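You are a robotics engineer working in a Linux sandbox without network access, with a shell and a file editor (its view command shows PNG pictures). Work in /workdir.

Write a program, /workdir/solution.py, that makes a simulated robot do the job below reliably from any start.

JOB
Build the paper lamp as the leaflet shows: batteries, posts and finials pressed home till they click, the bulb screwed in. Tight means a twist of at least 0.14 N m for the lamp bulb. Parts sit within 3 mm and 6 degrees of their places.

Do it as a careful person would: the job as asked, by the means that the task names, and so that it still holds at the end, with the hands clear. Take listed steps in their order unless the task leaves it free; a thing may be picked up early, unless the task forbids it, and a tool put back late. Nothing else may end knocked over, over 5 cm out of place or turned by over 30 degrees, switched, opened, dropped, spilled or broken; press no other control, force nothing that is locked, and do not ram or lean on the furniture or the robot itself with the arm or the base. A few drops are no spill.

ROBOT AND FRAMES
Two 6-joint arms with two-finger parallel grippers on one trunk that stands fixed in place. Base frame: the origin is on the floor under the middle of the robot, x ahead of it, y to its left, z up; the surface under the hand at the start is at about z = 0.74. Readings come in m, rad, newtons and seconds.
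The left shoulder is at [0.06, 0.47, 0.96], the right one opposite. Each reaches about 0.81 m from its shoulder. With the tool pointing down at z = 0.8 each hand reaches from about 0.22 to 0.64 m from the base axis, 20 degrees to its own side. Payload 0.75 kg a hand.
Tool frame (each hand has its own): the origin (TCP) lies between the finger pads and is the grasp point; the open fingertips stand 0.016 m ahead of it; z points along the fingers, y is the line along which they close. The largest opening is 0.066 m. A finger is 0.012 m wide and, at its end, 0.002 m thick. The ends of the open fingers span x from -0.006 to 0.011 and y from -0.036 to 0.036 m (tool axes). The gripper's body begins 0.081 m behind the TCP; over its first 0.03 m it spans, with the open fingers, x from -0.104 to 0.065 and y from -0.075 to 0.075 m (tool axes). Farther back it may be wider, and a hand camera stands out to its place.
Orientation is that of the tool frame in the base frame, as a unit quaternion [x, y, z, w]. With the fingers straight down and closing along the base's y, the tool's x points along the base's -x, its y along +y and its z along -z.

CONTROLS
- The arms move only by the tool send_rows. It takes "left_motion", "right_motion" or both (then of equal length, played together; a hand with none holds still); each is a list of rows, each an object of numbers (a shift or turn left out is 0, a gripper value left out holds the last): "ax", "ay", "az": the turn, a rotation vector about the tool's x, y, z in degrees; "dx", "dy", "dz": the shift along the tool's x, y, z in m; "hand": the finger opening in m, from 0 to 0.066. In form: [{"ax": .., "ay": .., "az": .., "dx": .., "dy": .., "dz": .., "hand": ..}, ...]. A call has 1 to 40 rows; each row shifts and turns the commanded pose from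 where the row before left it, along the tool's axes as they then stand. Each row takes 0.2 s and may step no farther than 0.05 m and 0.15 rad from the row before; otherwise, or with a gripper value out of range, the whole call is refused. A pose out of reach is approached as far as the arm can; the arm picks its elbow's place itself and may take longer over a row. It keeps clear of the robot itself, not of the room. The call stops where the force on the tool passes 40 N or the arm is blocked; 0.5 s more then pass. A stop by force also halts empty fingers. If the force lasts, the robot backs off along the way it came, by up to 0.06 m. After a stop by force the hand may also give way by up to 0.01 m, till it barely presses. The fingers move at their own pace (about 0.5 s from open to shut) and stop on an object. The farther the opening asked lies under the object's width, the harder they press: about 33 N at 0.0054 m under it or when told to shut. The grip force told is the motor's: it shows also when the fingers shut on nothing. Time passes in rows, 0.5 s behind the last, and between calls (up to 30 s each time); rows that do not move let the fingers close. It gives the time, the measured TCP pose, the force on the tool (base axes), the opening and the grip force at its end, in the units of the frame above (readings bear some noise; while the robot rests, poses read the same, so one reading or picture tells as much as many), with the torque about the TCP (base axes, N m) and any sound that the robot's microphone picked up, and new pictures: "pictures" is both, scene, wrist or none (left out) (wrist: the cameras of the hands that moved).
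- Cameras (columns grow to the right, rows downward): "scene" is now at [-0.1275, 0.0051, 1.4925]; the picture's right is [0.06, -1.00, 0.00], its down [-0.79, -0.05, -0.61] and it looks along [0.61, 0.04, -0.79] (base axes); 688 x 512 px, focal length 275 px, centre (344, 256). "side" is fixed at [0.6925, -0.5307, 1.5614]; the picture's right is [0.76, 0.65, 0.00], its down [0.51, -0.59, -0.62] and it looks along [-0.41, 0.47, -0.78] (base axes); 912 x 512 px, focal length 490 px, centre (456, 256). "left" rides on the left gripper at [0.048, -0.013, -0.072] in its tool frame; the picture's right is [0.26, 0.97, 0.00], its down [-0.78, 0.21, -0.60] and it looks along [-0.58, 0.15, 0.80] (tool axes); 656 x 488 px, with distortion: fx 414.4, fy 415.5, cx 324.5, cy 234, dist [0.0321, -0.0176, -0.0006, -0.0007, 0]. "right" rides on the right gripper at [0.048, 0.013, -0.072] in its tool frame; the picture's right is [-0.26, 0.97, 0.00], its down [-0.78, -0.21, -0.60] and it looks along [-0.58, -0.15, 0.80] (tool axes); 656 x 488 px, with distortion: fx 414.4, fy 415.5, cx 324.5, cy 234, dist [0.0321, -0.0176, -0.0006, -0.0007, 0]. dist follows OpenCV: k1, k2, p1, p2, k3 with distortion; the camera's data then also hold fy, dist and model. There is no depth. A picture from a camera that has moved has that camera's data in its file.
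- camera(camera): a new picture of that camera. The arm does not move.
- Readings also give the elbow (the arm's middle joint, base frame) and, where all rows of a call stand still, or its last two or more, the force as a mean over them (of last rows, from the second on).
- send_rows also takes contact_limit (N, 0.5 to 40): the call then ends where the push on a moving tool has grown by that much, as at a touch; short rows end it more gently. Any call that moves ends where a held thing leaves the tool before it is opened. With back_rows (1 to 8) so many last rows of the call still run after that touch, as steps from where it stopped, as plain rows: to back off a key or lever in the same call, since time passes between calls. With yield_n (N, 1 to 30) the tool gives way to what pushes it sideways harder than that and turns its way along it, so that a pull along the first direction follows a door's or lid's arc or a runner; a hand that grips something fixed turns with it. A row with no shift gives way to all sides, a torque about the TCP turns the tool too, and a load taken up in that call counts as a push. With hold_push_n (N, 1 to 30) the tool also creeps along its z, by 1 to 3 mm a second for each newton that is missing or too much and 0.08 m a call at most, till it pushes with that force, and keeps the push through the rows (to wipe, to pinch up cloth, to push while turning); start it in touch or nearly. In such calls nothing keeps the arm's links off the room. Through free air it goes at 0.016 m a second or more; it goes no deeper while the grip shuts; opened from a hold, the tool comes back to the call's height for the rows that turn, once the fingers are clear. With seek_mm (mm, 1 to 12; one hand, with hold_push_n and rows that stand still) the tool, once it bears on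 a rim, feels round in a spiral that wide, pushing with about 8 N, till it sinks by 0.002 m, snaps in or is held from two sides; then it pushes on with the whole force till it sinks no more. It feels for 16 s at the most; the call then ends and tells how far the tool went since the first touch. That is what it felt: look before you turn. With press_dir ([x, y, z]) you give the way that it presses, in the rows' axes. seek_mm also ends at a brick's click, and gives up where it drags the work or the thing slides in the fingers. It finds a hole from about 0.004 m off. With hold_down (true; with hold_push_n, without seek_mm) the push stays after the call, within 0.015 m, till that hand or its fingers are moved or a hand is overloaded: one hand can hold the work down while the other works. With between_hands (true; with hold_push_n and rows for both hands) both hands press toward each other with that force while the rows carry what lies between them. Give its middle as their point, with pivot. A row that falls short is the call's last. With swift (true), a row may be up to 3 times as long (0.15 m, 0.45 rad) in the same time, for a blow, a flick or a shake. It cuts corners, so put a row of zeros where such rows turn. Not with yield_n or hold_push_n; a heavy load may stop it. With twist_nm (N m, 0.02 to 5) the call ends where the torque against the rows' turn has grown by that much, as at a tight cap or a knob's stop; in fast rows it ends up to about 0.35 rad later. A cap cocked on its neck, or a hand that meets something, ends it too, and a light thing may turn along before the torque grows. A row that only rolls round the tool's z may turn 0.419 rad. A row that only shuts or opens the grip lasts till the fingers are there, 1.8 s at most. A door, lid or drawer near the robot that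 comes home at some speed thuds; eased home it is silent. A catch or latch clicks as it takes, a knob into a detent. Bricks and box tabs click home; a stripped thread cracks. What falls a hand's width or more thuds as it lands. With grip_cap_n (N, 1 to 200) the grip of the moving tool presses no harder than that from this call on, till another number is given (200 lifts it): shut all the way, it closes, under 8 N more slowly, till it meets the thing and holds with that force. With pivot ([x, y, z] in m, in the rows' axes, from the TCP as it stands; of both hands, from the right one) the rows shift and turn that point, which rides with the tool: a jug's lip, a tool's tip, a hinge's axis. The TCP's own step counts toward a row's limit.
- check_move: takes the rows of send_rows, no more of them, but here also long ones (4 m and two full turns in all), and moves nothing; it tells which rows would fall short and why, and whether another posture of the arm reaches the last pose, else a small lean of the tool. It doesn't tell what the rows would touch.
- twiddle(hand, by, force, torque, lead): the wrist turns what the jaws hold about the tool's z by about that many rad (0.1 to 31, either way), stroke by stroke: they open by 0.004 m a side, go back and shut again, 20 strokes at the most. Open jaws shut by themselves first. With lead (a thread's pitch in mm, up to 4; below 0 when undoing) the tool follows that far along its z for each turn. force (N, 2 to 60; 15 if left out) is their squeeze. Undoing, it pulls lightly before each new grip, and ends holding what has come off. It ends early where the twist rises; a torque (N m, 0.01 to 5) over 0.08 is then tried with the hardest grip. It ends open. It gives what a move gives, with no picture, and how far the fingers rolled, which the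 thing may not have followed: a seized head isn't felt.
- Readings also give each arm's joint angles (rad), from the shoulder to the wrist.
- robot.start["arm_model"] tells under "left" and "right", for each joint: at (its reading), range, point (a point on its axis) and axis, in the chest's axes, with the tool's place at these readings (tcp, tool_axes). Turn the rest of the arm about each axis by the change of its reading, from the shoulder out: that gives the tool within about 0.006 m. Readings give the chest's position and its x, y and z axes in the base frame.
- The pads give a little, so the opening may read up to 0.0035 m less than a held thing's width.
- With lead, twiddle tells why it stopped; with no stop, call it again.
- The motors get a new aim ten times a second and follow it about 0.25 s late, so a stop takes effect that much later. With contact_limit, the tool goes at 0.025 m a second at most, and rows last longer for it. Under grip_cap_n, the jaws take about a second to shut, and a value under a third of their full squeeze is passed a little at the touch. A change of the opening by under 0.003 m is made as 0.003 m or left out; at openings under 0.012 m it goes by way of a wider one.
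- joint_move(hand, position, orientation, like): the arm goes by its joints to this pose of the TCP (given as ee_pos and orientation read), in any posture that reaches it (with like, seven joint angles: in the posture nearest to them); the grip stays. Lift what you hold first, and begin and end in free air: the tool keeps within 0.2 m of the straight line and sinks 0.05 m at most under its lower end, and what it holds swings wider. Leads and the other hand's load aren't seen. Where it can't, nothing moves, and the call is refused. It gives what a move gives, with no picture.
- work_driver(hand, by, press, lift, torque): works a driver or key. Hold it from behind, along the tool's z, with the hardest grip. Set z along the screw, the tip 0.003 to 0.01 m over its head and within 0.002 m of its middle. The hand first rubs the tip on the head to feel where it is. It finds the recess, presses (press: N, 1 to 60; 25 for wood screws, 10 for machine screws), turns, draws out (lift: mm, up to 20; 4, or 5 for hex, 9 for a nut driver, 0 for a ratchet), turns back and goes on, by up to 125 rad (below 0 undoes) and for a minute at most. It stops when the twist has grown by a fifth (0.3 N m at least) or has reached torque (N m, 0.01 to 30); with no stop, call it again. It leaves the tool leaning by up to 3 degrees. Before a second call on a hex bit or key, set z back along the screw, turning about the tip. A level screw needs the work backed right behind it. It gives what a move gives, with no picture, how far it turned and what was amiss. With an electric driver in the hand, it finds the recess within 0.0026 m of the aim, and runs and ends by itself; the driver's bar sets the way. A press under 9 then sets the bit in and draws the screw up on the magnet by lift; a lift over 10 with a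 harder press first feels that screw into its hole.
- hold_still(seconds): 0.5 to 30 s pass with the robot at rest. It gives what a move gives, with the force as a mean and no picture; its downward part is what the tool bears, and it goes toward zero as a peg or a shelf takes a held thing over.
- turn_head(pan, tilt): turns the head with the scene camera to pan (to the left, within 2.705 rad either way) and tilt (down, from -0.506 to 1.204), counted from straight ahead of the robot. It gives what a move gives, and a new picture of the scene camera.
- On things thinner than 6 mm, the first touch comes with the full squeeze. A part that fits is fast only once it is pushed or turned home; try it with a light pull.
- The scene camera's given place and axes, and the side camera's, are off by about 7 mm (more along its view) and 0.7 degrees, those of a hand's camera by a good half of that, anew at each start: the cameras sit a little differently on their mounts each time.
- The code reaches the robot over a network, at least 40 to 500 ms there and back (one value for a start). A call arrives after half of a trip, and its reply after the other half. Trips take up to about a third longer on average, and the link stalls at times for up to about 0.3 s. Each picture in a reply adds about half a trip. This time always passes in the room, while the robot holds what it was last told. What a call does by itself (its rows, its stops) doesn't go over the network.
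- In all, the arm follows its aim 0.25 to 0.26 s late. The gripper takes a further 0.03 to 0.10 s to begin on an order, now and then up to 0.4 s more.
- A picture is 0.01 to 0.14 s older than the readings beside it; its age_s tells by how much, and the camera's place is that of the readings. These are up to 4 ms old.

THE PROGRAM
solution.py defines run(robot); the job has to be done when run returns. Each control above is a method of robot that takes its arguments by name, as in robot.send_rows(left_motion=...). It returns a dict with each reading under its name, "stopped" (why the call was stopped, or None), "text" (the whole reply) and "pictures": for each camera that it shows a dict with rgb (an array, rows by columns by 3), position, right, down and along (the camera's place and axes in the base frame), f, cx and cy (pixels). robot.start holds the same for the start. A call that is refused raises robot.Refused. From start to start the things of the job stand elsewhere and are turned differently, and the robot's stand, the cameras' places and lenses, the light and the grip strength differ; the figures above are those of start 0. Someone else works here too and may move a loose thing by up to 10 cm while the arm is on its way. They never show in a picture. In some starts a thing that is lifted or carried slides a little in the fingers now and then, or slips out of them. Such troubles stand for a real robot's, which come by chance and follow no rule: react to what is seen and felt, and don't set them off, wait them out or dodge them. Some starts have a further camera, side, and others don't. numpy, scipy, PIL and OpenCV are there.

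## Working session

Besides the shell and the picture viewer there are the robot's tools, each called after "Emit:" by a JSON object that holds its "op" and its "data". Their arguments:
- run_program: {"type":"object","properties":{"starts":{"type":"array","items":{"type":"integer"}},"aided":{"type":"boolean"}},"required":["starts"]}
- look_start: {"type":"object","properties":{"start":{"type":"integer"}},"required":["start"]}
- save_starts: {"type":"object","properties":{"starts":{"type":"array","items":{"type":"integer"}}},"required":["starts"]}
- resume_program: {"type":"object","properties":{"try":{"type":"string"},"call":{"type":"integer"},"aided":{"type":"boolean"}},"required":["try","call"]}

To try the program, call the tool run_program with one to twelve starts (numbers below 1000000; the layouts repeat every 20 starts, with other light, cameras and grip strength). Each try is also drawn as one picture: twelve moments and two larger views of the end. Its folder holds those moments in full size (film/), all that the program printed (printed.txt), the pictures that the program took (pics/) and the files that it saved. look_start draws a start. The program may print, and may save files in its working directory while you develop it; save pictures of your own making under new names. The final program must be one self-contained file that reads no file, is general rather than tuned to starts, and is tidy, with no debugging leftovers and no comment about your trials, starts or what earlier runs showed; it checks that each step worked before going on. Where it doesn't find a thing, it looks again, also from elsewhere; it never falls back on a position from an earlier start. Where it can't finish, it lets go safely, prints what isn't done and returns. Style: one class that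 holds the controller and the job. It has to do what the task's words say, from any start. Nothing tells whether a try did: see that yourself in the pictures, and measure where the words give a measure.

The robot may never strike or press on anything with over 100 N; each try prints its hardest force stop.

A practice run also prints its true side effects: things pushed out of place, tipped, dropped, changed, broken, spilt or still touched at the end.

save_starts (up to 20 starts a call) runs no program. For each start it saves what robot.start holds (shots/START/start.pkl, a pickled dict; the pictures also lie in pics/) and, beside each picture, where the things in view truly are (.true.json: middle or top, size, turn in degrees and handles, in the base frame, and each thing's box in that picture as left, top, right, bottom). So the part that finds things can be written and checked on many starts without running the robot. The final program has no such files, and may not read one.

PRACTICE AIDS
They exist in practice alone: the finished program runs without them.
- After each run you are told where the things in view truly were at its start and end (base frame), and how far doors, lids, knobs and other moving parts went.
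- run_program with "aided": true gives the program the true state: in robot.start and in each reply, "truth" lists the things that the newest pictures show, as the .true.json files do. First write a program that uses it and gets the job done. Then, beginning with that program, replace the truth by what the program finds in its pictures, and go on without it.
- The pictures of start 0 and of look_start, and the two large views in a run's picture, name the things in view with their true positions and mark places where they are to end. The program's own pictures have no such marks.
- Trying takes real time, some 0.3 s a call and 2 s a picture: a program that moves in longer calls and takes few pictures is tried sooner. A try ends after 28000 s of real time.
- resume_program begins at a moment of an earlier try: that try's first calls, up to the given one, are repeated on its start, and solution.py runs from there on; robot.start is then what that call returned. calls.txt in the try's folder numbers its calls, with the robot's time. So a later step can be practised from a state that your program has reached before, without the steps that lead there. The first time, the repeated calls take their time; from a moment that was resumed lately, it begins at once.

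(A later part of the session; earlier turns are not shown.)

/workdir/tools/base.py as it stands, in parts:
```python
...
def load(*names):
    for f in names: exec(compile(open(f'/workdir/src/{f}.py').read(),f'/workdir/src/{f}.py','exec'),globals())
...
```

```bash
cd /workdir; for s in 137 123 132 126 101 122 130; do echo "== $s"; grep -E '\] (ease|ROOM|base \[|SETBACK|DONE bulb|STEP.*|TAKE bulb)' runs/017_start$s/dev.txt | awk '/DONE bulb/{print;exit} {print}' | tr -s ' ' | cut -c1-110; done
```

```text
== 137
[47 78] ease -0.4
[58 95] STEP lay_down right -1.935 
[77 135] STEP put_in left 1.332 0
[148 205] SETBACK no battery is within reach
[148 205] SETBACK no battery is within reach
[148 205] SETBACK no battery is within reach
[148 205] SETBACK no battery is within reach
[161 236] STEP lay_down right -1.565 
[181 273] STEP put_in right 1.648 0
[204 305] TAKE bulb [-0.0938 0.0076 0.005 ] right z [ 0.7566 0.2027 -0.6216] at [0.0015 0.0004 0.0478] put_in 
[215 324] ease -0.4
[215 324] ROOM [-0.041 0.012 0. ] [0. 0. 0.46] 0.1466
[233 356] base [-0.0012 -0.0006 0.0003] [ 0. -0.0002 0.2053]
[233 356] STEP put_in right 1.436 0
[473 716] DONE bulb
== 123
[47 75] ease -0.4
[47 75] ROOM [-0.014 0.012 0. ] [0. 0. 0.368] 0.2371
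[61 100] base [-0.014 0.0117 0.0001] [-0. -0.0001 0.3615]
[70 124] STEP lay_down left -1.317 
[87 159] STEP put_in left 1.795 0
[147 259] STEP put_in left 1.8 0
[236 356] STEP lay_down right -1.736 
[253 388] STEP put_in right 1.343 0
[279 421] TAKE bulb [-0.1827 0.0448 0.0053] right z [ 0.8608 0.2307 -0.4536] at [0.0017 0.0005 0.0481] put_in 
[289 444] ease 0.2744
[289 444] STEP put_in right 1.811 0
[455 727] SETBACK there is no room to turn the bulb
[480 768] DONE bulb
== 132
[47 84] ease -0.4
[47 84] ROOM [0. 0.012 0. ] [0. 0. 0.276] 0.09452
[62 115] base [0.0002 0.0115 0.0002] [ 0. -0.0001 0.2727]
[72 136] STEP put_in right 1.154 0
[146 246] STEP put_in right 1.218 0
[176 287] TAKE bulb [-0.1444 -0.0064 0.0187] right z [ 0.8912 0. -0.4536] at [0.0018 0. 0.0481] put_in 2.423
[189 318] ease 0.1606
[189 318] ROOM [-0.014 -0.012 0. ] [ 0. 0. -0.368] 0.2648
[205 356] base [-0.0129 -0.0103 0.0005] [-0.0001 -0.0001 -0.2046]
[205 356] STEP put_in right 1.818 0
[323 576] SETBACK there is no room to turn the bulb
[357 638] DONE bulb
== 126
[57 108] ease 0.2234
[69 133] STEP put_in left 2.002 0
[111 200] SETBACK the battery is not where it was
[132 251] STEP lay_down left -1.19 
[151 287] STEP put_in left 1.503 0
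[177 325] TAKE bulb [-0.1239 -0.0347 0.0054] left z [ 0.7833 0. -0.6216] at [0.0016 0. 0.0478] put_in 3.851
[187 349] ease 0.2246
[187 349] STEP put_in left 2.085 0
[290 566] DONE bulb
== 101
[47 88] ease 0.2195
[47 88] ROOM [0. 0. 0.] [ 0. 0. -0.092] 0.3108
[62 121] base [ 0.0015 -0.0001 0.0001] [ 0. -0. -0.1209]
[72 146] STEP put_in right 1.739 0
[105 206] STEP put_in right 1.6 0
[131 247] TAKE bulb [-0.1128 0.0432 0.0051] right z [ 0.8912 0. -0.4536] at [0.0018 0. 0.0481] put_in 3.881
[143 276] ease 0.3924
[143 276] STEP put_in right 2.083 0
[231 475] DONE bulb
== 122
[58 86] ease -0.02445
[58 86] ROOM [0. 0. 0.] [0. 0. 0.276] 0.2924
[73 114] base [-0.0003 0.0004 0.0002] [-0.0001 -0.0001 0.2592]
[89 145] STEP put_in left 1.795 0
[132 208] STEP lay_down left -1.738 
[151 254] STEP put_in right 1.625 0
[177 284] TAKE bulb [-0.1158 -0.0324 0.0053] right z [ 0.9519 -0.2551 -0.17 ] at [ 0.0019 -0.0005 0.0487] put_
[189 308] ease 0.3752
[189 308] STEP put_in right 1.371 0
[282 479] SETBACK the left arm was stopped
[296 504] SETBACK the left arm was stopped
[299 508] SETBACK the left arm was stopped
[300 511] SETBACK the left arm was stopped
[301 513] SETBACK the left arm was stopped
[302 515] SETBACK the left arm was stopped
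[325 554] DONE bulb
== 130
[47 68] ease -0.4
[47 68] ROOM [-0.014 0.012 0. ] [0. 0. 0.276] 0.262
[62 94] base [-0.0136 0.013 0.0001] [ 0. -0. 0.3045]
[72 116] STEP lay_down left -1.208 
[90 160] STEP put_in left 1.898 0
[134 230] STEP lay_down left -1.582 
[152 268] STEP put_in left 1.677 0
[178 301] TAKE bulb [-0.1724 -0.1026 0.0052] left z [ 0.7718 -0.4456 -0.4536] at [ 0.0015 -0.0009 0.0481] put_
[189 323] ease 0.3893
[189 323] STEP put_in left 2.084 0
[288 517] DONE bulb
```

View /workdir/runs/017_start123/film.png

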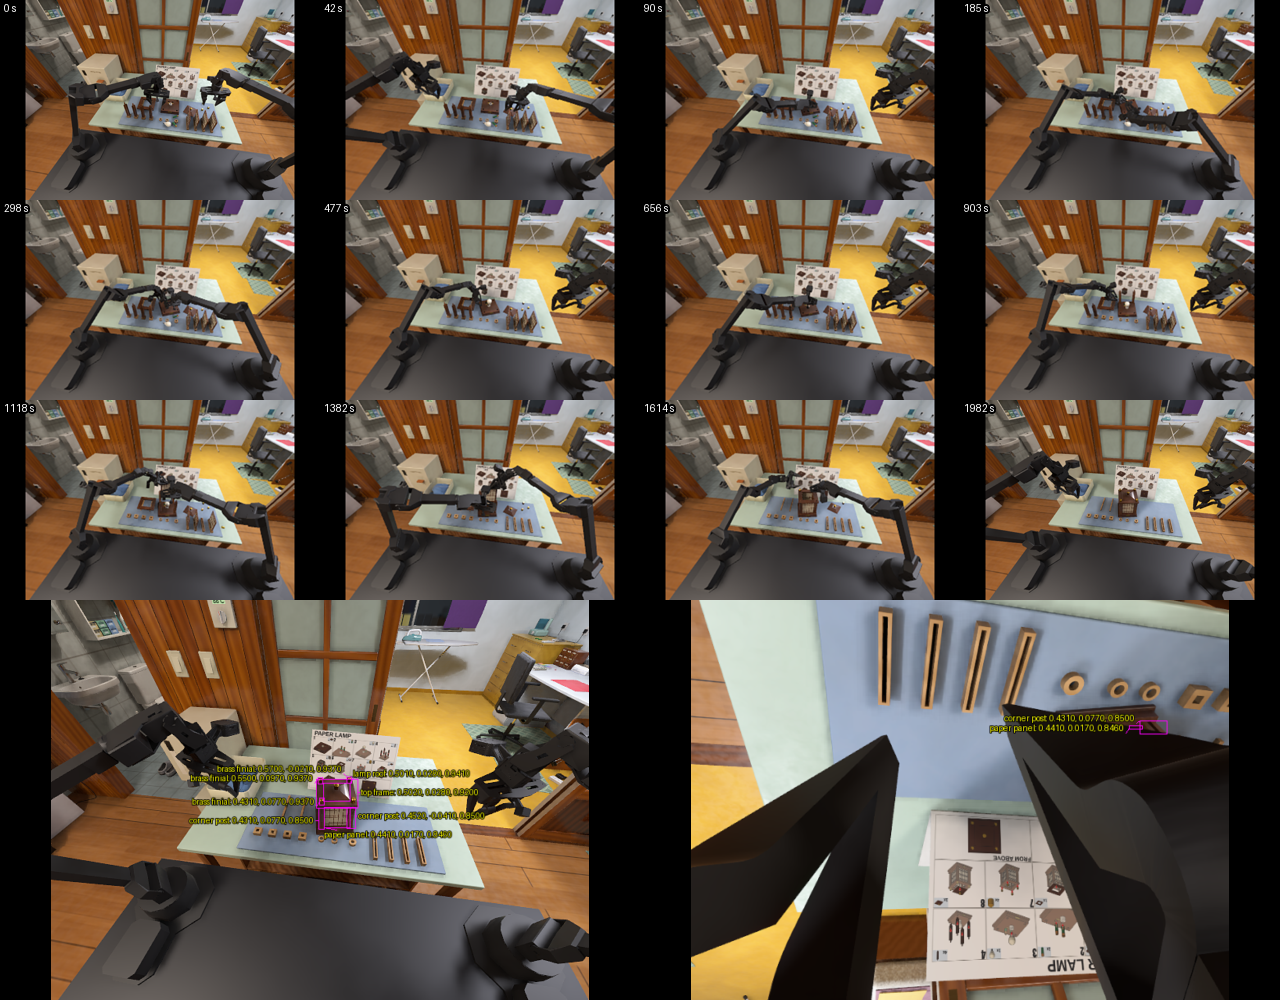

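```bash
cd /workdir; cat > tools/moves.py <<'E'
import pickle,sys,numpy as np
np.set_printoptions(precision=1,suppress=True,linewidth=200)
s,a,b=sys.argv[1],int(sys.argv[2]),int(sys.argv[3])
f=lambda v,k=1,p=0:' '.join(f'{x*k:.{p}f}' for x in v)
for e in pickle.load(open(f'/workdir/runs/{s}/log.pkl','rb')):
    if 'n' in e and a<=e['n']<=b:
        h=e['h'];r=e['r'];T=e['T']
        print(e['n'],h[0],len(e['rows']),'F',f(r[h+'_force']),'M',f(r[h+'_wrist_torque'],1,2),'w',round(r[h+'_grip_width']*1e3,1),'T',f(T[:3,3],1e3,1),'yaw %.2f'%np.arctan2(T[1,1],T[0,1]),'q',f(e['q'],1,2),'aim-q',f(e['aim0']-e['q'],1e3),(r['stopped'] or '')[:60])
E
python3 tools/moves.py 017_start137 222 231; echo; python3 tools/moves.py 017_start132 196 203;echo; python3 tools/moves.py 017_start132 53 60; echo; python3 tools/moves.py 017_start130 53 60
```

```text
222 l 2 F 24 -20 -8 M 0.18 0.34 -0.02 w 39.9 T -2.2 2.5 51.1 yaw 0.79 q 0.73 1.07 0.84 0.03 0.52 -0.14 aim-q 1 -59 7 2 -11 -5 
223 l 2 F 19 -19 -7 M 0.18 0.16 -0.01 w 39.9 T -2.9 1.8 51.9 yaw 0.79 q 0.73 1.07 0.84 0.04 0.52 -0.15 aim-q -4 -58 9 4 -13 -6 
224 l 1 F 20 -19 -3 M 0.27 0.03 0.00 w 25.5 T -1.9 2.8 51.9 yaw 0.79 q 0.73 1.07 0.84 0.05 0.52 -0.16 aim-q -1 -58 7 -5 -11 5 
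225 l 4 F -9 8 -15 M -0.26 -0.27 0.01 w 24.7 T 0.2 0.5 59.1 yaw 0.78 q 0.73 1.07 0.82 0.05 0.53 -0.16 aim-q -0 -88 2 1 -29 -1 
226 l 21 F -22 19 0 M -0.20 -0.34 0.14 w 24.7 T -2.2 1.8 54.2 yaw 0.82 q 0.74 1.06 0.85 -0.02 0.51 -0.07 aim-q 133 -186 200 -670 58 998 stopped in row 3 (left hand): the force on the tool passed i
227 l 19 F -12 11 0 M -0.19 -0.29 0.03 w 24.7 T -3.7 2.5 53.9 yaw 0.84 q 0.75 1.05 0.88 -0.05 0.48 -0.03 aim-q 128 -146 184 -621 84 963 stopped in row 3 (left hand): the force on the tool passed i
228 l 1 F 9 -7 -10 M 0.16 0.34 -0.02 w 24.7 T -3.7 2.6 54.1 yaw 0.84 q 0.75 1.05 0.88 -0.06 0.49 -0.02 aim-q -0 -33 -5 4 -8 -5 
229 l 2 F 10 -8 -6 M 0.25 0.32 0.06 w 39.6 T -2.2 2.0 56.0 yaw 0.84 q 0.75 1.05 0.88 -0.06 0.48 -0.02 aim-q -0 -31 -5 9 1 -9 
230 l 4 F 19 -18 -5 M 0.25 0.33 0.03 w 39.6 T -16.9 15.4 105.5 yaw 0.85 q 0.75 0.86 1.08 -0.08 0.42 -0.00 aim-q 2 -38 19 9 -11 -11 
231 l 27 F 3 -4 -8 M -0.04 -0.23 0.01 w 65.6 T -36.5 10.7 185.1 yaw -2.85 q 0.70 0.82 0.85 0.25 0.86 2.34 aim-q -2 -32 -2 5 1 0 

196 l 1 F -10 9 6 M 0.31 0.23 0.18 w 25.5 T -2.5 14.5 49.2 yaw 1.06 q 0.82 0.95 1.04 -0.30 0.60 0.46 aim-q -2 -9 -12 1 -2 -1 
197 l 5 F 12 -14 -18 M 0.26 0.31 0.13 w 25.5 T -2.0 14.6 49.8 yaw 1.06 q 0.82 0.95 1.03 -0.30 0.60 0.46 aim-q -0 -84 -23 -1 -8 -4 
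198 l 28 F 0 0 1 M 0.11 0.02 -0.02 w 25.2 T -0.5 11.8 49.6 yaw 0.95 q 0.80 0.95 1.04 -0.19 0.56 0.26 aim-q -65 14 -125 586 116 -950 stopped in row 6 (left hand): the force on the tool passed i
199 l 24 F -12 10 -2 M 0.21 -0.07 0.14 w 24.8 T -13.2 -7.0 50.3 yaw 0.42 q 0.73 1.00 0.94 0.38 0.69 -0.70 aim-q 2 -7 -8 0 -5 7 
200 l 1 F -10 7 -10 M -0.08 -0.22 0.26 w 24.4 T -13.3 -7.0 50.3 yaw 0.41 q 0.73 1.00 0.94 0.38 0.69 -0.71 aim-q 1 -32 -6 -2 -6 7 
201 l 2 F 9 -8 -6 M 0.21 0.17 -0.11 w 39.6 T -12.3 -9.1 54.2 yaw 0.41 q 0.73 1.00 0.93 0.39 0.69 -0.72 aim-q 1 -31 2 -11 -7 16 
202 l 4 F 21 -19 -4 M 0.26 0.22 -0.17 w 39.6 T -18.1 8.0 105.4 yaw 0.40 q 0.71 0.84 1.08 0.43 0.68 -0.77 aim-q -1 -32 7 -13 -6 15 
203 l 18 F 17 -20 -1 M 0.22 0.26 -0.01 w 65.5 T -84.5 -35.6 166.9 yaw 2.74 q 0.89 0.67 1.19 0.11 0.63 1.84 aim-q 1 -24 -6 -5 10 15 

53 l 1 F -12 12 5 M -0.11 0.13 -0.05 w 25.5 T -4.3 3.9 48.9 yaw 1.05 q 0.84 0.94 1.10 -0.45 0.47 0.61 aim-q -2 -4 -21 1 5 -2 
54 l 5 F 9 -9 -19 M 0.20 0.23 0.14 w 25.5 T -3.9 4.4 49.6 yaw 1.05 q 0.84 0.94 1.10 -0.46 0.47 0.61 aim-q 0 -85 -25 -4 -10 -4 
55 l 14 F -19 25 -3 M -0.31 0.02 -0.13 w 25.5 T -5.0 13.9 51.9 yaw 1.31 q 0.88 0.97 1.04 -0.69 0.65 1.03 aim-q 2 -30 -25 -17 -4 7 
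56 l 4 F -12 14 6 M 0.26 -0.09 0.10 w 25.5 T -4.8 14.5 48.9 yaw 1.32 q 0.88 0.97 1.04 -0.68 0.65 1.04 aim-q -1 -6 -15 1 -7 1 
57 l 1 F 5 -4 -3 M -0.44 0.08 -0.27 w 25.5 T -4.9 14.6 48.9 yaw 1.32 q 0.88 0.97 1.04 -0.68 0.65 1.04 aim-q -0 -32 -5 -3 -6 2 
58 l 2 F 5 -4 -2 M -0.28 -0.01 -0.09 w 39.6 T -4.6 14.7 49.3 yaw 1.32 q 0.88 0.97 1.04 -0.68 0.65 1.04 aim-q -0 -31 -5 -0 -5 0 
59 l 5 F 17 -19 -8 M -0.31 -0.03 -0.13 w 39.6 T -29.5 18.2 81.7 yaw 1.32 q 0.91 0.84 1.19 -0.71 0.65 1.09 aim-q 1 -54 6 -5 -3 5 
60 l 20 F 8 -8 9 M -0.13 -0.30 0.02 w 39.6 T -297.5 298.8 392.7 yaw 1.26 q 0.75 -0.45 1.74 -0.00 1.65 0.41 aim-q -7 -27 6 5 1 -6 

53 l 2 F 12 -13 -8 M -0.15 0.00 -0.08 w 39.8 T -8.3 1.6 47.1 yaw -1.84 q 0.83 0.86 1.27 -0.78 0.53 -2.01 aim-q 3 -51 -1 -0 -2 -1 
54 l 1 F 16 -17 -3 M 0.27 0.15 0.17 w 25.0 T -8.0 2.2 47.4 yaw -1.84 q 0.83 0.86 1.27 -0.77 0.53 -2.02 aim-q 4 -50 -2 -4 -2 7 
55 l 4 F 2 -2 -12 M -0.30 0.06 -0.24 w 24.7 T -7.8 1.9 47.9 yaw -1.85 q 0.83 0.86 1.27 -0.77 0.53 -2.03 aim-q 1 -80 -21 -14 1 5 
56 l 14 F -12 16 -4 M -0.27 0.07 -0.27 w 24.6 T -21.5 13.1 50.1 yaw -1.58 q 0.89 0.88 1.24 -0.86 0.75 -1.72 aim-q 3 -27 -30 -12 9 -0 
57 l 4 F -13 18 7 M -0.44 -0.09 -0.61 w 24.7 T -22.1 13.9 47.3 yaw -1.57 q 0.89 0.88 1.23 -0.85 0.76 -1.72 aim-q 4 -6 -14 5 -0 4 
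58 l 1 F 8 -11 -1 M 0.16 0.17 0.15 w 24.7 T -22.1 13.9 47.3 yaw -1.57 q 0.89 0.88 1.23 -0.85 0.75 -1.71 aim-q -0 -30 -7 0 -1 -3 
59 l 2 F -5 6 -0 M -0.25 -0.10 -0.26 w 39.7 T -22.5 14.0 47.2 yaw -1.56 q 0.89 0.88 1.23 -0.85 0.76 -1.72 aim-q -0 -30 -5 -5 -4 0 
60 l 5 F 12 -16 -7 M -0.18 -0.06 -0.32 w 39.7 T -48.0 12.5 79.3 yaw -1.57 q 0.93 0.77 1.33 -0.85 0.79 -1.69 aim-q 1 -51 3 5 0 -0 
```

```bash
cd /workdir && ls && cat build.sh && wc -l src/*.py && cat src/core.py
```

```text
ba.pkl
build.sh
lag.pkl
pics
runs
shots
solution.py
src
src_v1
src_v2
start0
tools
v
#!/bin/bash
# build.sh exp -> solution.py with dev harness
cd /workdir/src; cat kin.py vision.py model.py ways.py core.py $( [ -f job.py ] && echo job.py ) draw.py dev.py $(for f in "$@"; do echo $f.py; done) > ../solution.py; python3 -c "import ast;ast.parse(open('../solution.py').read())"
   627 src/core.py
    70 src/dev.py
    15 src/draw.py
    18 src/exp1.py
    31 src/exp10.py
    17 src/exp11.py
    36 src/exp2.py
    26 src/exp3.py
   128 src/exp4.py
    19 src/exp5.py
    82 src/exp6.py
    26 src/exp7.py
    14 src/exp8.py
    17 src/exp9.py
    60 src/explib.py
     1 src/full.py
   651 src/job.py
   180 src/kin.py
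    50 src/kin0.py
   206 src/model.py
    38 src/model0.py
    24 src/shapes0.py
    12 src/t1.py
   345 src/vision.py
   325 src/vision0.py
    57 src/ways.py
  3075 total


# ---------------------------------------------------------------- the controller and the job

TABLE_HEIGHT = 0.749
ROOT, ZERO, FLEX, WOBBLE = slice(0, 6), slice(6, 12), slice(12, 15), slice(15, 21)
WOBBLE_SIGMAS = np.array([0.0005] * 3 + [0.002] * 3)
FIT_FLOOR = np.array([0.0001] * 3 + [0.0007] * 3)
SURVEY = [(-0.03, 0.05, 0.33, 0.7, 1.0), (0, 0, 0.25, 1.5, 0.9), (0, 0, 0.25, 0.0, 0.8), (-0.15, 0, 0.28, 0.4, 1.3),
          (-0.15, 0.25, 0.33, 0.0, 1.45), (-0.02, 0.25, 0.3, -0.5, 1.1), (-0.02, 0.33, 0.3, 1.0, 1.1)]
MEETING_PLACES = [(x, y, z) for x in (-0.16, -0.08) for y in (-0.06, 0.04) for z in (0.08, 0.16, 0.24)]
PARKED = np.array([0.75, -0.45, 1.75, 0.0, 1.65, 0.4])
REST_FORCE, BASE_WEIGHT = 2.5, 6.0


def camera_pose(picture):
    u, _, vt = np.linalg.svd(np.array([picture['right'], picture['down'], picture['along']]).T)
    return pose(u @ vt, picture['position'])


def bore_agrees(view, T):
    """1 if the end of a finial at T that faces the camera is open or shut as it should be, -1 if not, 0 if none faces it."""
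    seen = inverse(placed(view.camera)) @ T
    eye = inverse(seen)[:3, 3] - FINIAL.heart
    if abs(eye[2]) < 0.3 * np.linalg.norm(eye):
        return 0
    circle, end = np.c_[np.cos(ALL_WAYS), np.sin(ALL_WAYS), 0 * ALL_WAYS], UP * 0.0212 * (eye[2] > 0)
    middle, rim = (np.median(sample(view.tone, pixels(view, apply(seen, end + r * circle)))[:, 2]) for r in (0.002, 0.0053))
    return 1 if (rim - middle > 0.45) == (eye[2] < 0) else -1


class LampBuilder:
    def __init__(self, robot):
        self.robot = robot
        self.rng = np.random.default_rng(0)
        self.covariance = np.zeros((0, 0))
        self.frames = []
        self.stand = shift(-0.5, 0, -TABLE_HEIGHT)
        self.arms = self.left, self.right = [self.make_arm(name) for name in SIDE]
        self.fixtures = [node(model=GROUND), node(model=HOLDERS)]
        self.parts = []
        self.base = None
        self.clicked = False
        self.setbacks = 0
        self.berth = 0.018
        self.take_readings(robot.start)

    # ------------------------------------------------------------ what is known, and how well

    def enlist(self, covariance):
        """Makes room in the filter for further unknowns and tells where they are."""
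        slot = len(self.covariance) + np.arange(len(covariance))
        self.covariance = np.pad(self.covariance, (0, len(slot)))
        self.covariance[np.ix_(slot, slot)] = covariance
        return slot

    def doubt(self, frame, covariance):
        """Forgets how well the place of a frame was known."""
        if frame.slot is None:
            frame.slot = self.enlist(covariance)
            self.frames.append(frame)
        self.covariance[frame.slot] = self.covariance[:, frame.slot] = 0
        self.covariance[np.ix_(frame.slot, frame.slot)] = covariance + 1e-10 * np.eye(6)

    def loosen(self, frame, covariance):
        """Allows for a frame having moved a little."""
        self.covariance[np.ix_(frame.slot, frame.slot)] += covariance

    def make_arm(self, name):
        start, side = self.robot.start, SIDE[name]
        build = start['arm_model'][name]
        shoulder = shift(*np.add(start['chest position'], build['point'][1]))
        read = pose(Rotation.from_quat(start[name + '_orientation']).as_matrix(), start[name + '_ee_pos'])
        read[:3, :3] = forward(side, np.delete(build['at'], 2))[:3, :3]
        mount = inverse(read) @ camera_pose(start['pictures'][name])
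        tool = node(model=GRIPPER)
        arm = Record(name=name, side=side, shoulder=shoulder, mount=mount, tool=tool, camera=node(mount.copy(), tool),
                     fingers=[node(parent=tool, model=one) for one in FINGERS], errors=np.zeros(21), held=None, course=[],
                     joints=np.delete(build['at'], 2), aim=np.delete(build['at'], 2), anchored=False, width=OPEN,
                     learnt=np.zeros((2, 6)), jaws=None, stuck=0)
        arm.slot = self.enlist(variances([0.014, 0.014, 0.005], [0.008, 0.008, 0.012], [0.018, 0.01, 0.01, 0.04, 0.025, 0.03],
                                         [0.003, 0.01, 0.01], WOBBLE_SIGMAS))
        self.doubt(arm.camera, variances([0.0035] * 3, [0.006] * 3))
        return arm

    def root(self, arm):
        return self.stand @ arm.shoulder @ nudge(arm.errors[ROOT])

    def joint_errors(self, arm, q):
        return arm.errors[ZERO] + np.r_[0, 0, arm.errors[FLEX] * weight_torques(arm.side, q)[2:5], 0]

    def tool_at(self, arm, q):
        """Where the tool truly is when the joints read so."""
        return self.root(arm) @ forward(arm.side, q + self.joint_errors(arm, q)) @ nudge(arm.errors[WOBBLE])

    def joints_for(self, arm, T):
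        """What the joints read when the tool truly is there."""
        true = backward(arm.side, inverse(self.root(arm)) @ T @ inverse(nudge(arm.errors[WOBBLE])))
        read = true - self.joint_errors(arm, true - arm.errors[ZERO])
        return read if true[2] > ELBOW_OFFSET + 0.05 else np.r_[read[:2], 0, read[3:]]

    def set_joints(self, arm, q):
        """Takes a new reading of the joints; what was learnt of the tool's small local error fades with the way."""
        kept = np.exp(-np.abs(q - arm.joints).max() / 0.5 - 0.02)
        slot = arm.slot[WOBBLE]
        arm.errors[WOBBLE] *= kept
        self.covariance[slot] *= kept
        self.covariance[:, slot] *= kept
        self.covariance[slot, slot] += (1 - kept ** 2) * WOBBLE_SIGMAS ** 2
        arm.joints = q
        arm.tool.T = self.tool_at(arm, q)

    def listen(self, reply):
        for line in reply.get('text', '').splitlines():
            for sound in line.partition('heard:')[2].replace(',', ' ').split():
                self.clicked = 'snap' in sound or 'click' in sound or (self.clicked and 'pop' not in sound)

    def take_readings(self, reply):
        self.listen(reply)
        for arm in self.arms:
            q = np.delete(reply[arm.name + '_joint angles'], 2)
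            miss = reply[arm.name + '_ee_pos'] - (arm.shoulder @ forward(arm.side, q))[:3, 3]
            J = jacobian(arm.side, q)[:3]
            self.set_joints(arm, q + J.T @ np.linalg.solve(J @ J.T + 0.003 * np.eye(3), miss))
            arm.width = reply[arm.name + '_grip_width']
            for side, one in zip((-1, 1), arm.fingers):
                one.T = shift(0, side * arm.width / 2, 0)

    def sensitivity(self, free):
        """How a step of each of these frames follows from the filter's unknowns."""
        G = np.zeros((6 * len(free), len(self.covariance)))
        for k, frame in enumerate(free):
            rows = G[6 * k:6 * k + 6]
            arm = next((arm for arm in self.arms if arm.tool is frame), None)
            if arm is None:
                rows[:, frame.slot] = np.eye(6)
                continue
            q = arm.joints + self.joint_errors(arm, arm.joints)
            T = forward(arm.side, q)
            J = adjoint(pose(T[:3, :3].T)) @ jacobian(arm.side, q)
            rows[:, arm.slot] = np.c_[adjoint(inverse(T)), J, (J * weight_torques(arm.side, q))[:, 2:5], np.eye(6)]
        return G

    def uncertainty(self, free):
        G = self.sensitivity(free)
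        return G @ self.covariance @ G.T

    def absorb(self, free, start, posterior):
        """Takes a fit of the free frames, begun at these poses, into the filter."""
        G = self.sensitivity(free)
        prior, unit = G @ self.covariance @ G.T, np.eye(len(G))
        step = np.concatenate([offset(T, frame.T) for T, frame in zip(start, free)])
        information = np.linalg.inv(posterior) - np.linalg.inv(prior)
        floor = np.linalg.inv(unit + information * np.tile(FIT_FLOOR, len(free)) ** 2)
        gain = self.covariance @ G.T @ np.linalg.inv(unit + floor @ information @ prior) @ floor
        change = gain @ np.linalg.solve(posterior, step)
        self.covariance -= gain @ information @ G @ self.covariance
        self.covariance = (self.covariance + self.covariance.T) / 2
        for T, frame in zip(start, free):
            frame.T = T
        for frame in self.frames:
            frame.T = frame.T @ nudge(change[frame.slot])
        for arm in self.arms:
            arm.errors += change[arm.slot]
            arm.tool.T = self.tool_at(arm, arm.joints)

    def holder(self, part):
        return next((arm for arm in self.arms if arm.held is part), None)

    def add_part(self, kind, T, covariance, loose=False):
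        part = node(T, model=kind)
        vars(part).update(loose=loose, origin=T, astray=False, missed=0, clicked=False, pushes=0, done=False)
        self.doubt(part, covariance)
        self.parts.append(part)
        return part

    def resting_doubt(self, kind, T, across, turn):
        """The covariance of a part that rests on something level."""
        A = adjoint(inverse(T) @ pose(at=apply(T, kind.heart)))
        return A @ variances(across, across, 0.001, 0.04, 0.04, turn) @ A.T

    def pad_doubt(self, part, slide, turn, across=0.0001, twist=0.002):
        """The covariance of a part that may have slid and turned between the pads."""
        A = adjoint(inverse(part.T) @ shift(*PAD))
        return A @ variances(slide, across, slide, twist, turn, twist) @ A.T

    # ------------------------------------------------------------ seeing

    def bodies(self):
        return self.fixtures + self.parts + [body for arm in self.arms for body in (arm.tool, *arm.fingers)]

    def snap(self, arm):
        reply = self.robot.camera(camera=arm.name)
        self.listen(reply)
        picture = reply['pictures'][arm.name]
        self.set_joints(arm, backward(arm.side, inverse(arm.shoulder) @ camera_pose(picture) @ inverse(arm.mount)))
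        view = make_view(picture, arm.camera)
        view.arm = arm
        return view

    def scene(self, view, traced=(), without=None):
        return view, [body for body in self.bodies() if body is not view.arm.tool and body is not without], traced

    def refit(self, scenes, free, sought=(), least=0.4, reaches=(6, 4, 2.5)):
        """Fits the free frames to the scenes, and keeps the fit if the pictures bear it out.

        Each of sought is a frame that may be far off, with the bodies by which it is found."""
        start, covariance = [frame.T.copy() for frame in free], self.uncertainty(free)
        for frame, marks in sought:
            sights = [edges(view, shown, [body for body in shown if marks(body)]) for view, shown, _ in scenes]
            search(sights, [frame], self.uncertainty([frame]), self.rng)
        result = fit(scenes, free, start, covariance, reaches)
        steady = self.fixtures + [part for part in self.parts if not part.loose]
        result.good = max(support(result)[0], support(result, steady)[0]) > least
        if result.good:
            self.absorb(free, start, result.covariance)
        else:
            for T, frame in zip(start, free):
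                frame.T = T
        return result

    def register(self, views, focus=()):
        """Improves the places of the hands and the parts by these views; those in focus may be far off.

        A loose part that fails to show twice running has been moved."""
        landmarks = self.fixtures + [part for part in self.parts if not self.holder(part) and not among(part, focus)]
        sought = [(view.arm.tool, lambda body: among(body, landmarks)) for view in views
                  if np.diag(self.uncertainty([view.arm.tool]))[3:].max() > 0.006 ** 2]
        sought += [(part, lambda body, part=part: body is part) for part in focus]
        scenes = [self.scene(view, self.fixtures + self.parts + self.other(view.arm).fingers) for view in views]
        result = self.refit(scenes, [arm.tool for arm in self.arms] + [view.camera for view in views] + self.parts, sought)
        for part in self.parts:
            share, amount = support(result, [part])
            if result.good and amount > 12 and part.loose and not self.holder(part):
                part.missed = part.missed + 1 if share < 0.12 else 0
                part.astray = part.astray or part.missed > 1
        return result

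    def pin_down(self, arms, part, rivals, nearly):
        """Fits a part to new pictures, and tries rival poses while that is poorly borne out.

        A rival is the share that makes it needless, the pose and its doubt. One that wins is known nearly."""
        views = [self.snap(arm) for arm in arms]
        result = self.register(views, [part])
        scenes = [self.scene(view, [body for body in self.parts if rides_on(body, part)]) for view in views]
        for enough, T, doubt in rivals:
            share, amount = support(result, [part])
            if share > enough:
                break
            kept, part.T = part.T, T
            search([edges(*scene) for scene in scenes], [part], doubt, self.rng)
            better, more = support(fit(scenes, [part], [T], doubt), [part])
            self.note('rival', share, amount, better, more, (offset(kept, part.T) * 1e3).round(1))
            if better > max(share + 0.1, 0.45) and more > 0.6 * amount:
                self.note('JUMP')
                self.doubt(part, nearly)
                result = self.register(views, [part])
            else:
                part.T = kept
        return result

    def measure_mount(self, arm):
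        """Finds how the camera sits on the hand from the outlines of the fingers at several openings."""
        scenes = []
        for width in (0.02, 0.04, OPEN):
            self.send(arm, [{'hand': width}])
            fingers = [node(one.T, arm.tool, one.model) for one in arm.fingers]
            scenes.append((self.snap(arm), fingers, fingers))
        for _ in range(4):
            result = self.refit(scenes, [arm.camera], [(arm.camera, lambda body: True)], 0.7, (10, 6, 4, 2.5))
            if result.good:
                break
        return result

    def look(self, *arms, focus=()):
        return self.register([self.snap(arm) for arm in arms], focus)

    @staticmethod
    def borne_out(result, part, least, if_hidden=False):
        share, amount = support(result, [part])
< truncated lines 326-410 >
...heart) - eye, part)
        same = max([guess.merit for guess in guesses if guess.T[:3, 2] @ part.T[:3, 2] > 0.8], default=0)
        if guesses[0].share < 0.45 or guesses[0].merit < 1.02 * same:
            return False
        part.T = guesses[0].T
        self.doubt(part, self.resting_doubt(kind, part.T, 0.0015, 0.05))
        return True

    def note(self, *things):
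        pass

    def note_play(self, *things):
        pass

    def fit_kit(self, picture):
        """The kit's pose in the robot's frame as the head camera's picture shows it, and how well that is borne out."""
        kit = node(shift(0.5, 0, TABLE_HEIGHT))
        view = make_view(picture, node(camera_pose(picture)))
        layout = [node(T, kit, kind) for kind, T in [(GROUND, pose()), (HOLDERS, pose())] + LAYOUT]
        hands = [node(inverse(self.stand) @ placed(body), None, body.model) for body in self.bodies()[len(self.fixtures):]]
        seen = edges(view, layout, layout)
        pick = self.rng.choice(np.flatnonzero(seen.differs), 300)
        points = np.array([apply(layout[body].T, point) for body, point in zip(seen.body[pick], seen.local[pick])])
        places = np.stack(np.meshgrid(np.arange(0.3, 0.71, 0.012), np.arange(-0.25, 0.25, 0.012), TABLE_HEIGHT), -1).reshape(-1, 3)
        tone, trials = cv2.GaussianBlur(view.tone, (0, 0), 1.5), []
        for turn in np.arange(-0.45, 0.46, 0.05):
            uv = pixels(view, apply(inverse(view.camera.T), places[:, None] + points @ rz(turn).T))
            scores = contrast(tone, uv, seen, pick, 3).mean(1)
            trials.append((scores.max(), pose(rz(turn), places[scores.argmax()])))
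        kit.T = max(trials, key=lambda trial: trial[0])[1]
        free, start = [kit, view.camera], [kit.T.copy(), view.camera.T.copy()]
        covariance = variances([0.02, 0.02, 0.005, 1e-4, 1e-4, 0.05], [0.005, 0.005, 0.008], [0.01] * 3)
        search([edges(view, layout + hands, layout)], free, covariance, self.rng)
        share, _ = support(fit([(view, layout + hands, layout)], free, start, covariance, reaches=(3, 2.5, 2)))
        self.note('kit', kit.T[:3, 3], share)
        return kit.T, share

    def locate_kit(self):
        """Finds the kit with the head camera, and so the robot's place in the kit's frame."""
        fits = [self.fit_kit(self.robot.camera(camera='scene')['pictures']['scene'])]
        for pan, tilt in ((0.0, 1.0), (0.3, 0.85), (-0.3, 0.85)):
            if fits[-1][1] < 0.68:
                fits.append(self.fit_kit(self.robot.turn_head(pan=pan, tilt=tilt)['pictures']['scene']))
        kit, share = max(fits, key=lambda found: found[1])
        if share < 0.5:
            raise RuntimeError('the kit is not in sight')
        self.stand = inverse(kit)
        for kind, T in LAYOUT:
            self.add_part(kind, T.copy(), variances(kind.play))
        self.base = self.parts[0]
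        for arm in self.arms:
            arm.tool.T = self.tool_at(arm, arm.joints)

    # ------------------------------------------------------------ moving

    def play(self, arm, path, width=None, rest=0, force=0.0, free=True):
        """Sends the arm through these joint readings, aiming past each by what weight and friction take.

        The force (one for all, or one for each step) is pressed straight down with. In free air a stop is a
        setback, and the miss of a slow move is learnt."""
        aim, reached, lag, way, rows = arm.aim, arm.joints, arm.aim - arm.joints, np.zeros(6), []
        arm.learnt *= np.exp(-2 * np.abs(path[-1] - reached).max())
        for q, push in zip(path, np.broadcast_to(force, len(path))):
            low, high = lags(arm.side, q) + arm.learnt
            load, step = -push * jacobian(arm.side, q)[2] / STIFFNESS, q - reached
            going = (np.abs(step) > WORTH_TURNING_BACK) | (step * way > 0)
            way, reached = np.where(going, np.sign(step), way), np.where(going, q, reached)
            lag = np.clip((low + high) / 2 + load if push else lag, low, high)
            lag = np.where(going, np.where(way > 0, high, low), lag)
            rows += rows_between(arm.side, aim, reached + lag + load)
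            aim = reached + lag + load
        rows += [{} for _ in range(rest)]
        if width is not None:
            rows[0]['hand'] = float(width)
        arm.aim = aim
        self.note_play(arm, path, free)
        reply = self.send(arm, rows)
        if free and reply['stopped']:
            raise RuntimeError(f'the {arm.name} arm was stopped')
        if free and rest:
            arm.learnt = np.clip(arm.learnt + 0.3 * (reached - arm.joints) * [way < 0, way > 0], -0.006, 0.006)
        return reply

    def send(self, arm, rows, **options):
        for first in range(0, len(rows), 40):
            try:
                reply = self.robot.send_rows(**{arm.name + '_motion': rows[first:first + 40]}, pictures='none', **options)
            except self.robot.Refused:
                arm.aim, arm.anchored = arm.joints, False
                raise
            self.take_readings(reply)
            short = 'out of reach' in reply['text']
            if short or reply['stopped'] or 'is now the measured one' in reply['text']:
                arm.aim, arm.anchored = arm.joints, False
                self.berth += 0.005 * ("robot's body" in reply['text'])
                if short:
                    raise RuntimeError(f'the {arm.name} arm fell short')
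                break
        return reply

    def anchor(self, arm):
        """Sets the robot's aim outright, so that the rows, which only tell steps, go on from a known pose."""
        T = arm.shoulder @ forward(arm.side, arm.aim)
        with suppress(self.robot.Refused):
            self.take_readings(self.robot.joint_move(
                hand=arm.name, position=T[:3, 3].tolist(), orientation=Rotation.from_matrix(T[:3, :3]).as_quat().tolist(),
                like=np.insert(arm.aim, 2, 0).tolist()))
            arm.anchored = True

    def relax(self, arm, force=0.0):
        """Takes all push off the arm but this downward force, so that it doesn't creep."""
        aim, load = arm.aim, -force * jacobian(arm.side, arm.joints)[2] / STIFFNESS
        arm.aim = arm.joints + lags(arm.side, arm.joints).mean(0) + load
        self.send(arm, rows_between(arm.side, aim, arm.aim))

    def line(self, arm, start, goal, step=0.01):
        """Joint readings along a straight way of the tool."""
        turn, way = offset(start, goal)[3:], goal[:3, 3] - start[:3, 3]
        count = int(max(np.linalg.norm(way), 0.12 * np.linalg.norm(turn)) / step + 1)
        path = np.array([self.joints_for(arm, pose(start[:3, :3] @ expm(turn * t), start[:3, 3] + way * t))
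                         for t in np.linspace(0, 1, count + 1)])
        if min(map(slack, path[1:])) < -0.04 or np.abs(np.diff(path, axis=0)).max() > 0.6:
            raise RuntimeError('a straight way is out of reach')
        return path[1:]

    def glide(self, arm, *goals, step=0.01, **options):
        return self.play(arm, np.vstack([self.line(arm, *leg, step) for leg in zip((arm.tool.T, *goals), goals)]), **options)

    def settle(self, arm, goal):
        """Moves the tool till its pads are near enough to their goal."""
        for tolerance in (0.0012, 0.0015, 0.002):
            self.glide(arm, goal, rest=1)
            if np.linalg.norm((apply(goal, PAD) - apply(arm.tool.T, PAD)) * [1, 1, 0.8]) < tolerance:
                break

    def surroundings(self, arm, without=(), other_arm=True):
        other = self.other(arm)
        things = [(placed(body), body.model.boxes) for body in self.fixtures + self.parts
                  if not among(body, without) and body is not arm.held and (other_arm or body is not other.held)]
        things.append((LEAFLET, [box(0.02, 0, 0.18, 0.04, 0.5, 0.4)]))
        things.append((self.root(arm) @ inverse(arm.shoulder) @ shift(self.berth, 0, self.berth), [PLATFORM]))
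        if other_arm:
            for T, q in [(other.tool.T, other.joints)] + [(T, self.joints_for(other, T)) for T in other.course]:
                things += hand_boxes(T, other.width)
                things += [(pose(at=middle), [box(0, 0, 0, 0.1, 0.1, 0.1, 0.05)]) for middle in self.forearm(other, q)]
        return obstacles(things)

    def other(self, arm):
        return self.left if arm is self.right else self.right

    def forearm(self, arm, q):
        points = apply(self.root(arm), chain(arm.side, q + arm.errors[ZERO])[1])
        return np.linspace(points[2], points[3], 7)

    def skin(self, arm, width=None):
        """Spheres on the fingers and on what they hold, in the tool's frame."""
        spheres = [fingers_skin(arm.width if width is None else width)]
        if arm.held is not None:
            spheres.append(moved(arm.held.T, shell(arm.held.model.boxes, 0.012)))
        return np.vstack(spheres)

    def clearance(self, arm, q, things, skin, T=None):
        T = self.tool_at(arm, q) if T is None else T
        return min(gap(moved(T, skin), things), gap(moved(T, GRIPPER_SKIN), things),
                   gap(np.c_[self.forearm(arm, q), np.full(7, 0.04)], things))

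    def route(self, arm, goal, things, skin):
        """Joint readings that lead clear of things to the goal, closer together where the way is narrow."""
        start = arm.joints
        ends = [(self.tool_at(arm, q)[:3, 3], self.clearance(arm, q, things, skin)) for q in (start, goal)]

        def leg(a, b, margin):
            span = max(np.linalg.norm(jacobian(arm.side, q)[:3] @ (b - a)) + 0.12 * np.abs(b - a)[3:].sum() for q in (a, b))
            span = max(span, 0.33 * np.linalg.norm(offset(forward(arm.side, a), forward(arm.side, b))[3:]), 1e-6)
            path, t, room = [], 0.0, self.clearance(arm, a, things, skin)
            while t < 1:
                t = min(t + np.clip(0.9 * room, 0.006, 0.045) / span, 1.0)
                path.append(a + t * (b - a))
                T = self.tool_at(arm, path[-1])
                room = self.clearance(arm, path[-1], things, skin, T)
                if room < min(margin, *(0.8 * least - 0.001 + 0.1 * np.linalg.norm(T[:3, 3] - at) for at, least in ends)):
                    return None
            return path

        def raised(q, height):
            T = shift(0, 0, height) @ self.tool_at(arm, q)
            inward = (self.root(arm)[:3, 3] - T[:3, 3]) * [1, 1, 0]
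            options = (self.joints_for(arm, shift(*(k * inward)) @ T) for k in (0, 0.03, 0.07, 0.12, 0.2))
            return next((via for via in options if slack(via) > 0), q)

        def follow(corners, margin):
            path = []
            for a, b in zip(corners, corners[1:]):
                steps = leg(a, b, margin)
                if steps is None:
                    return None
                path += steps + steps[-1:]
            return path[:-1]

        def detours(margin):
            yield [start, goal]
            for height in (0.03, 0.06, 0.1, 0.15, 0.2):
                a, b = raised(start, height), raised(goal, height)
                yield from ([start, b, goal], [start, a, goal], [start, a, b, goal])
            trees = [[start]], [[goal]]
            for turn in range(160):
                tree, facing = trees[turn % 2], trees[1 - turn % 2]
                way = tree[int(len(tree) * self.rng.random() ** 0.5)]
                via = raised(way[-1], self.rng.uniform(0, 0.06))
                via = via + self.rng.uniform(0, 0.6) * (PARKED - via) + self.rng.normal(0, 0.3 * self.rng.random(), 6)
                if slack(via) > 0 and leg(way[-1], via, margin):
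                    tree.append(way + [via])
                    rest = min(facing, key=lambda other: np.abs(other[-1] - via)[:3].sum())
                    if leg(via, rest[-1], margin):
                        yield (tree[-1] + rest[::-1])[::-1 if turn % 2 else 1]

        paths = (follow(corners, margin) for margin in (0.025, 0.01) for corners in detours(margin))
        return next((path for path in paths if path is not None), None)

    def travel(self, arm, goal, width=None):
        """Takes the arm through free air to these joint readings, with the other arm out of the way if need be."""
        skin = self.skin(arm) if width is None else np.vstack([self.skin(arm), self.skin(arm, width)])
        things, other = self.surroundings(arm), self.other(arm)
        movable = not other.course and np.abs(other.joints - PARKED).max() > 0.1 and goal is not PARKED
        blocked = movable and self.clearance(arm, goal, things, skin) < min(
            0.012, self.clearance(arm, goal, self.surroundings(arm, other_arm=False), skin) - 1e-6)
        path = None if blocked else self.route(arm, goal, things, skin)
        if path is None and movable:
            self.travel(other, PARKED)
            path = self.route(arm, goal, self.surroundings(arm), skin)
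        if path is None:
            raise RuntimeError('no free way for the arm')
        self.play(arm, path, width)
        if not arm.anchored:
            self.anchor(arm)

    def vantage(self, arm, points, distance, liking, without=()):
        """Joint readings from which the arm's camera sees these points, in the direction that is liked best."""
        target, options = np.mean(points, 0), []
        wrist, shoulder = apply(inverse(arm.camera.T), (0, 0, -HAND)), self.root(arm)[:3, 3]
        for heading, pitch, roll, farther in self.rng.uniform((-np.pi, 0.05, -np.pi, 0), (np.pi, 1.55, np.pi, 1), (6000, 4)):
            axes = rz(heading) @ ry(np.pi / 2 + pitch) @ rz(roll)
            eye = target - distance * (1 + farther ** 2) * axes[:, 2]
            if np.linalg.norm(eye + axes @ wrist - shoulder) < UPPER_ARM + FOREARM - 0.008:
                options.append((liking(axes[:, 2]) - 0.6 * farther ** 2, pose(axes, eye) @ inverse(arm.camera.T)))
            if len(options) == 700:
                break
        options = [(merit, T, self.joints_for(arm, T)) for merit, T in options]
        options = [(merit - 0.06 * np.abs(q - arm.joints).sum(), T, q) for merit, T, q in options if slack(q) > 0.06]
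        things, skin, best = self.surroundings(arm, other_arm=bool(self.other(arm).course)), self.skin(arm, OPEN), None
        bodies = [body for body in self.bodies() if not rides_on(body, arm.tool) and not among(body, without)]
        for merit, T, q in sorted(options, key=lambda option: -option[0]):
            if best is not None and merit < best[0]:
                break
            if self.clearance(arm, q, things, skin) > 0.025:
                view = Record(camera=node(T @ arm.camera.T), f=np.full(2, 400.0), centre=np.full(2, 240.0), size=np.full(2, 480))
                ahead = apply(inverse(view.camera.T), points)
                merit -= 3 * np.mean(cast(view, bodies, pixels(view, ahead))[0] < ahead[:, 2] - 0.004)
                if best is None or merit > best[0]:
                    best = merit, q
        if best is None:
            raise RuntimeError('no place to look from')
        return best[1]
```

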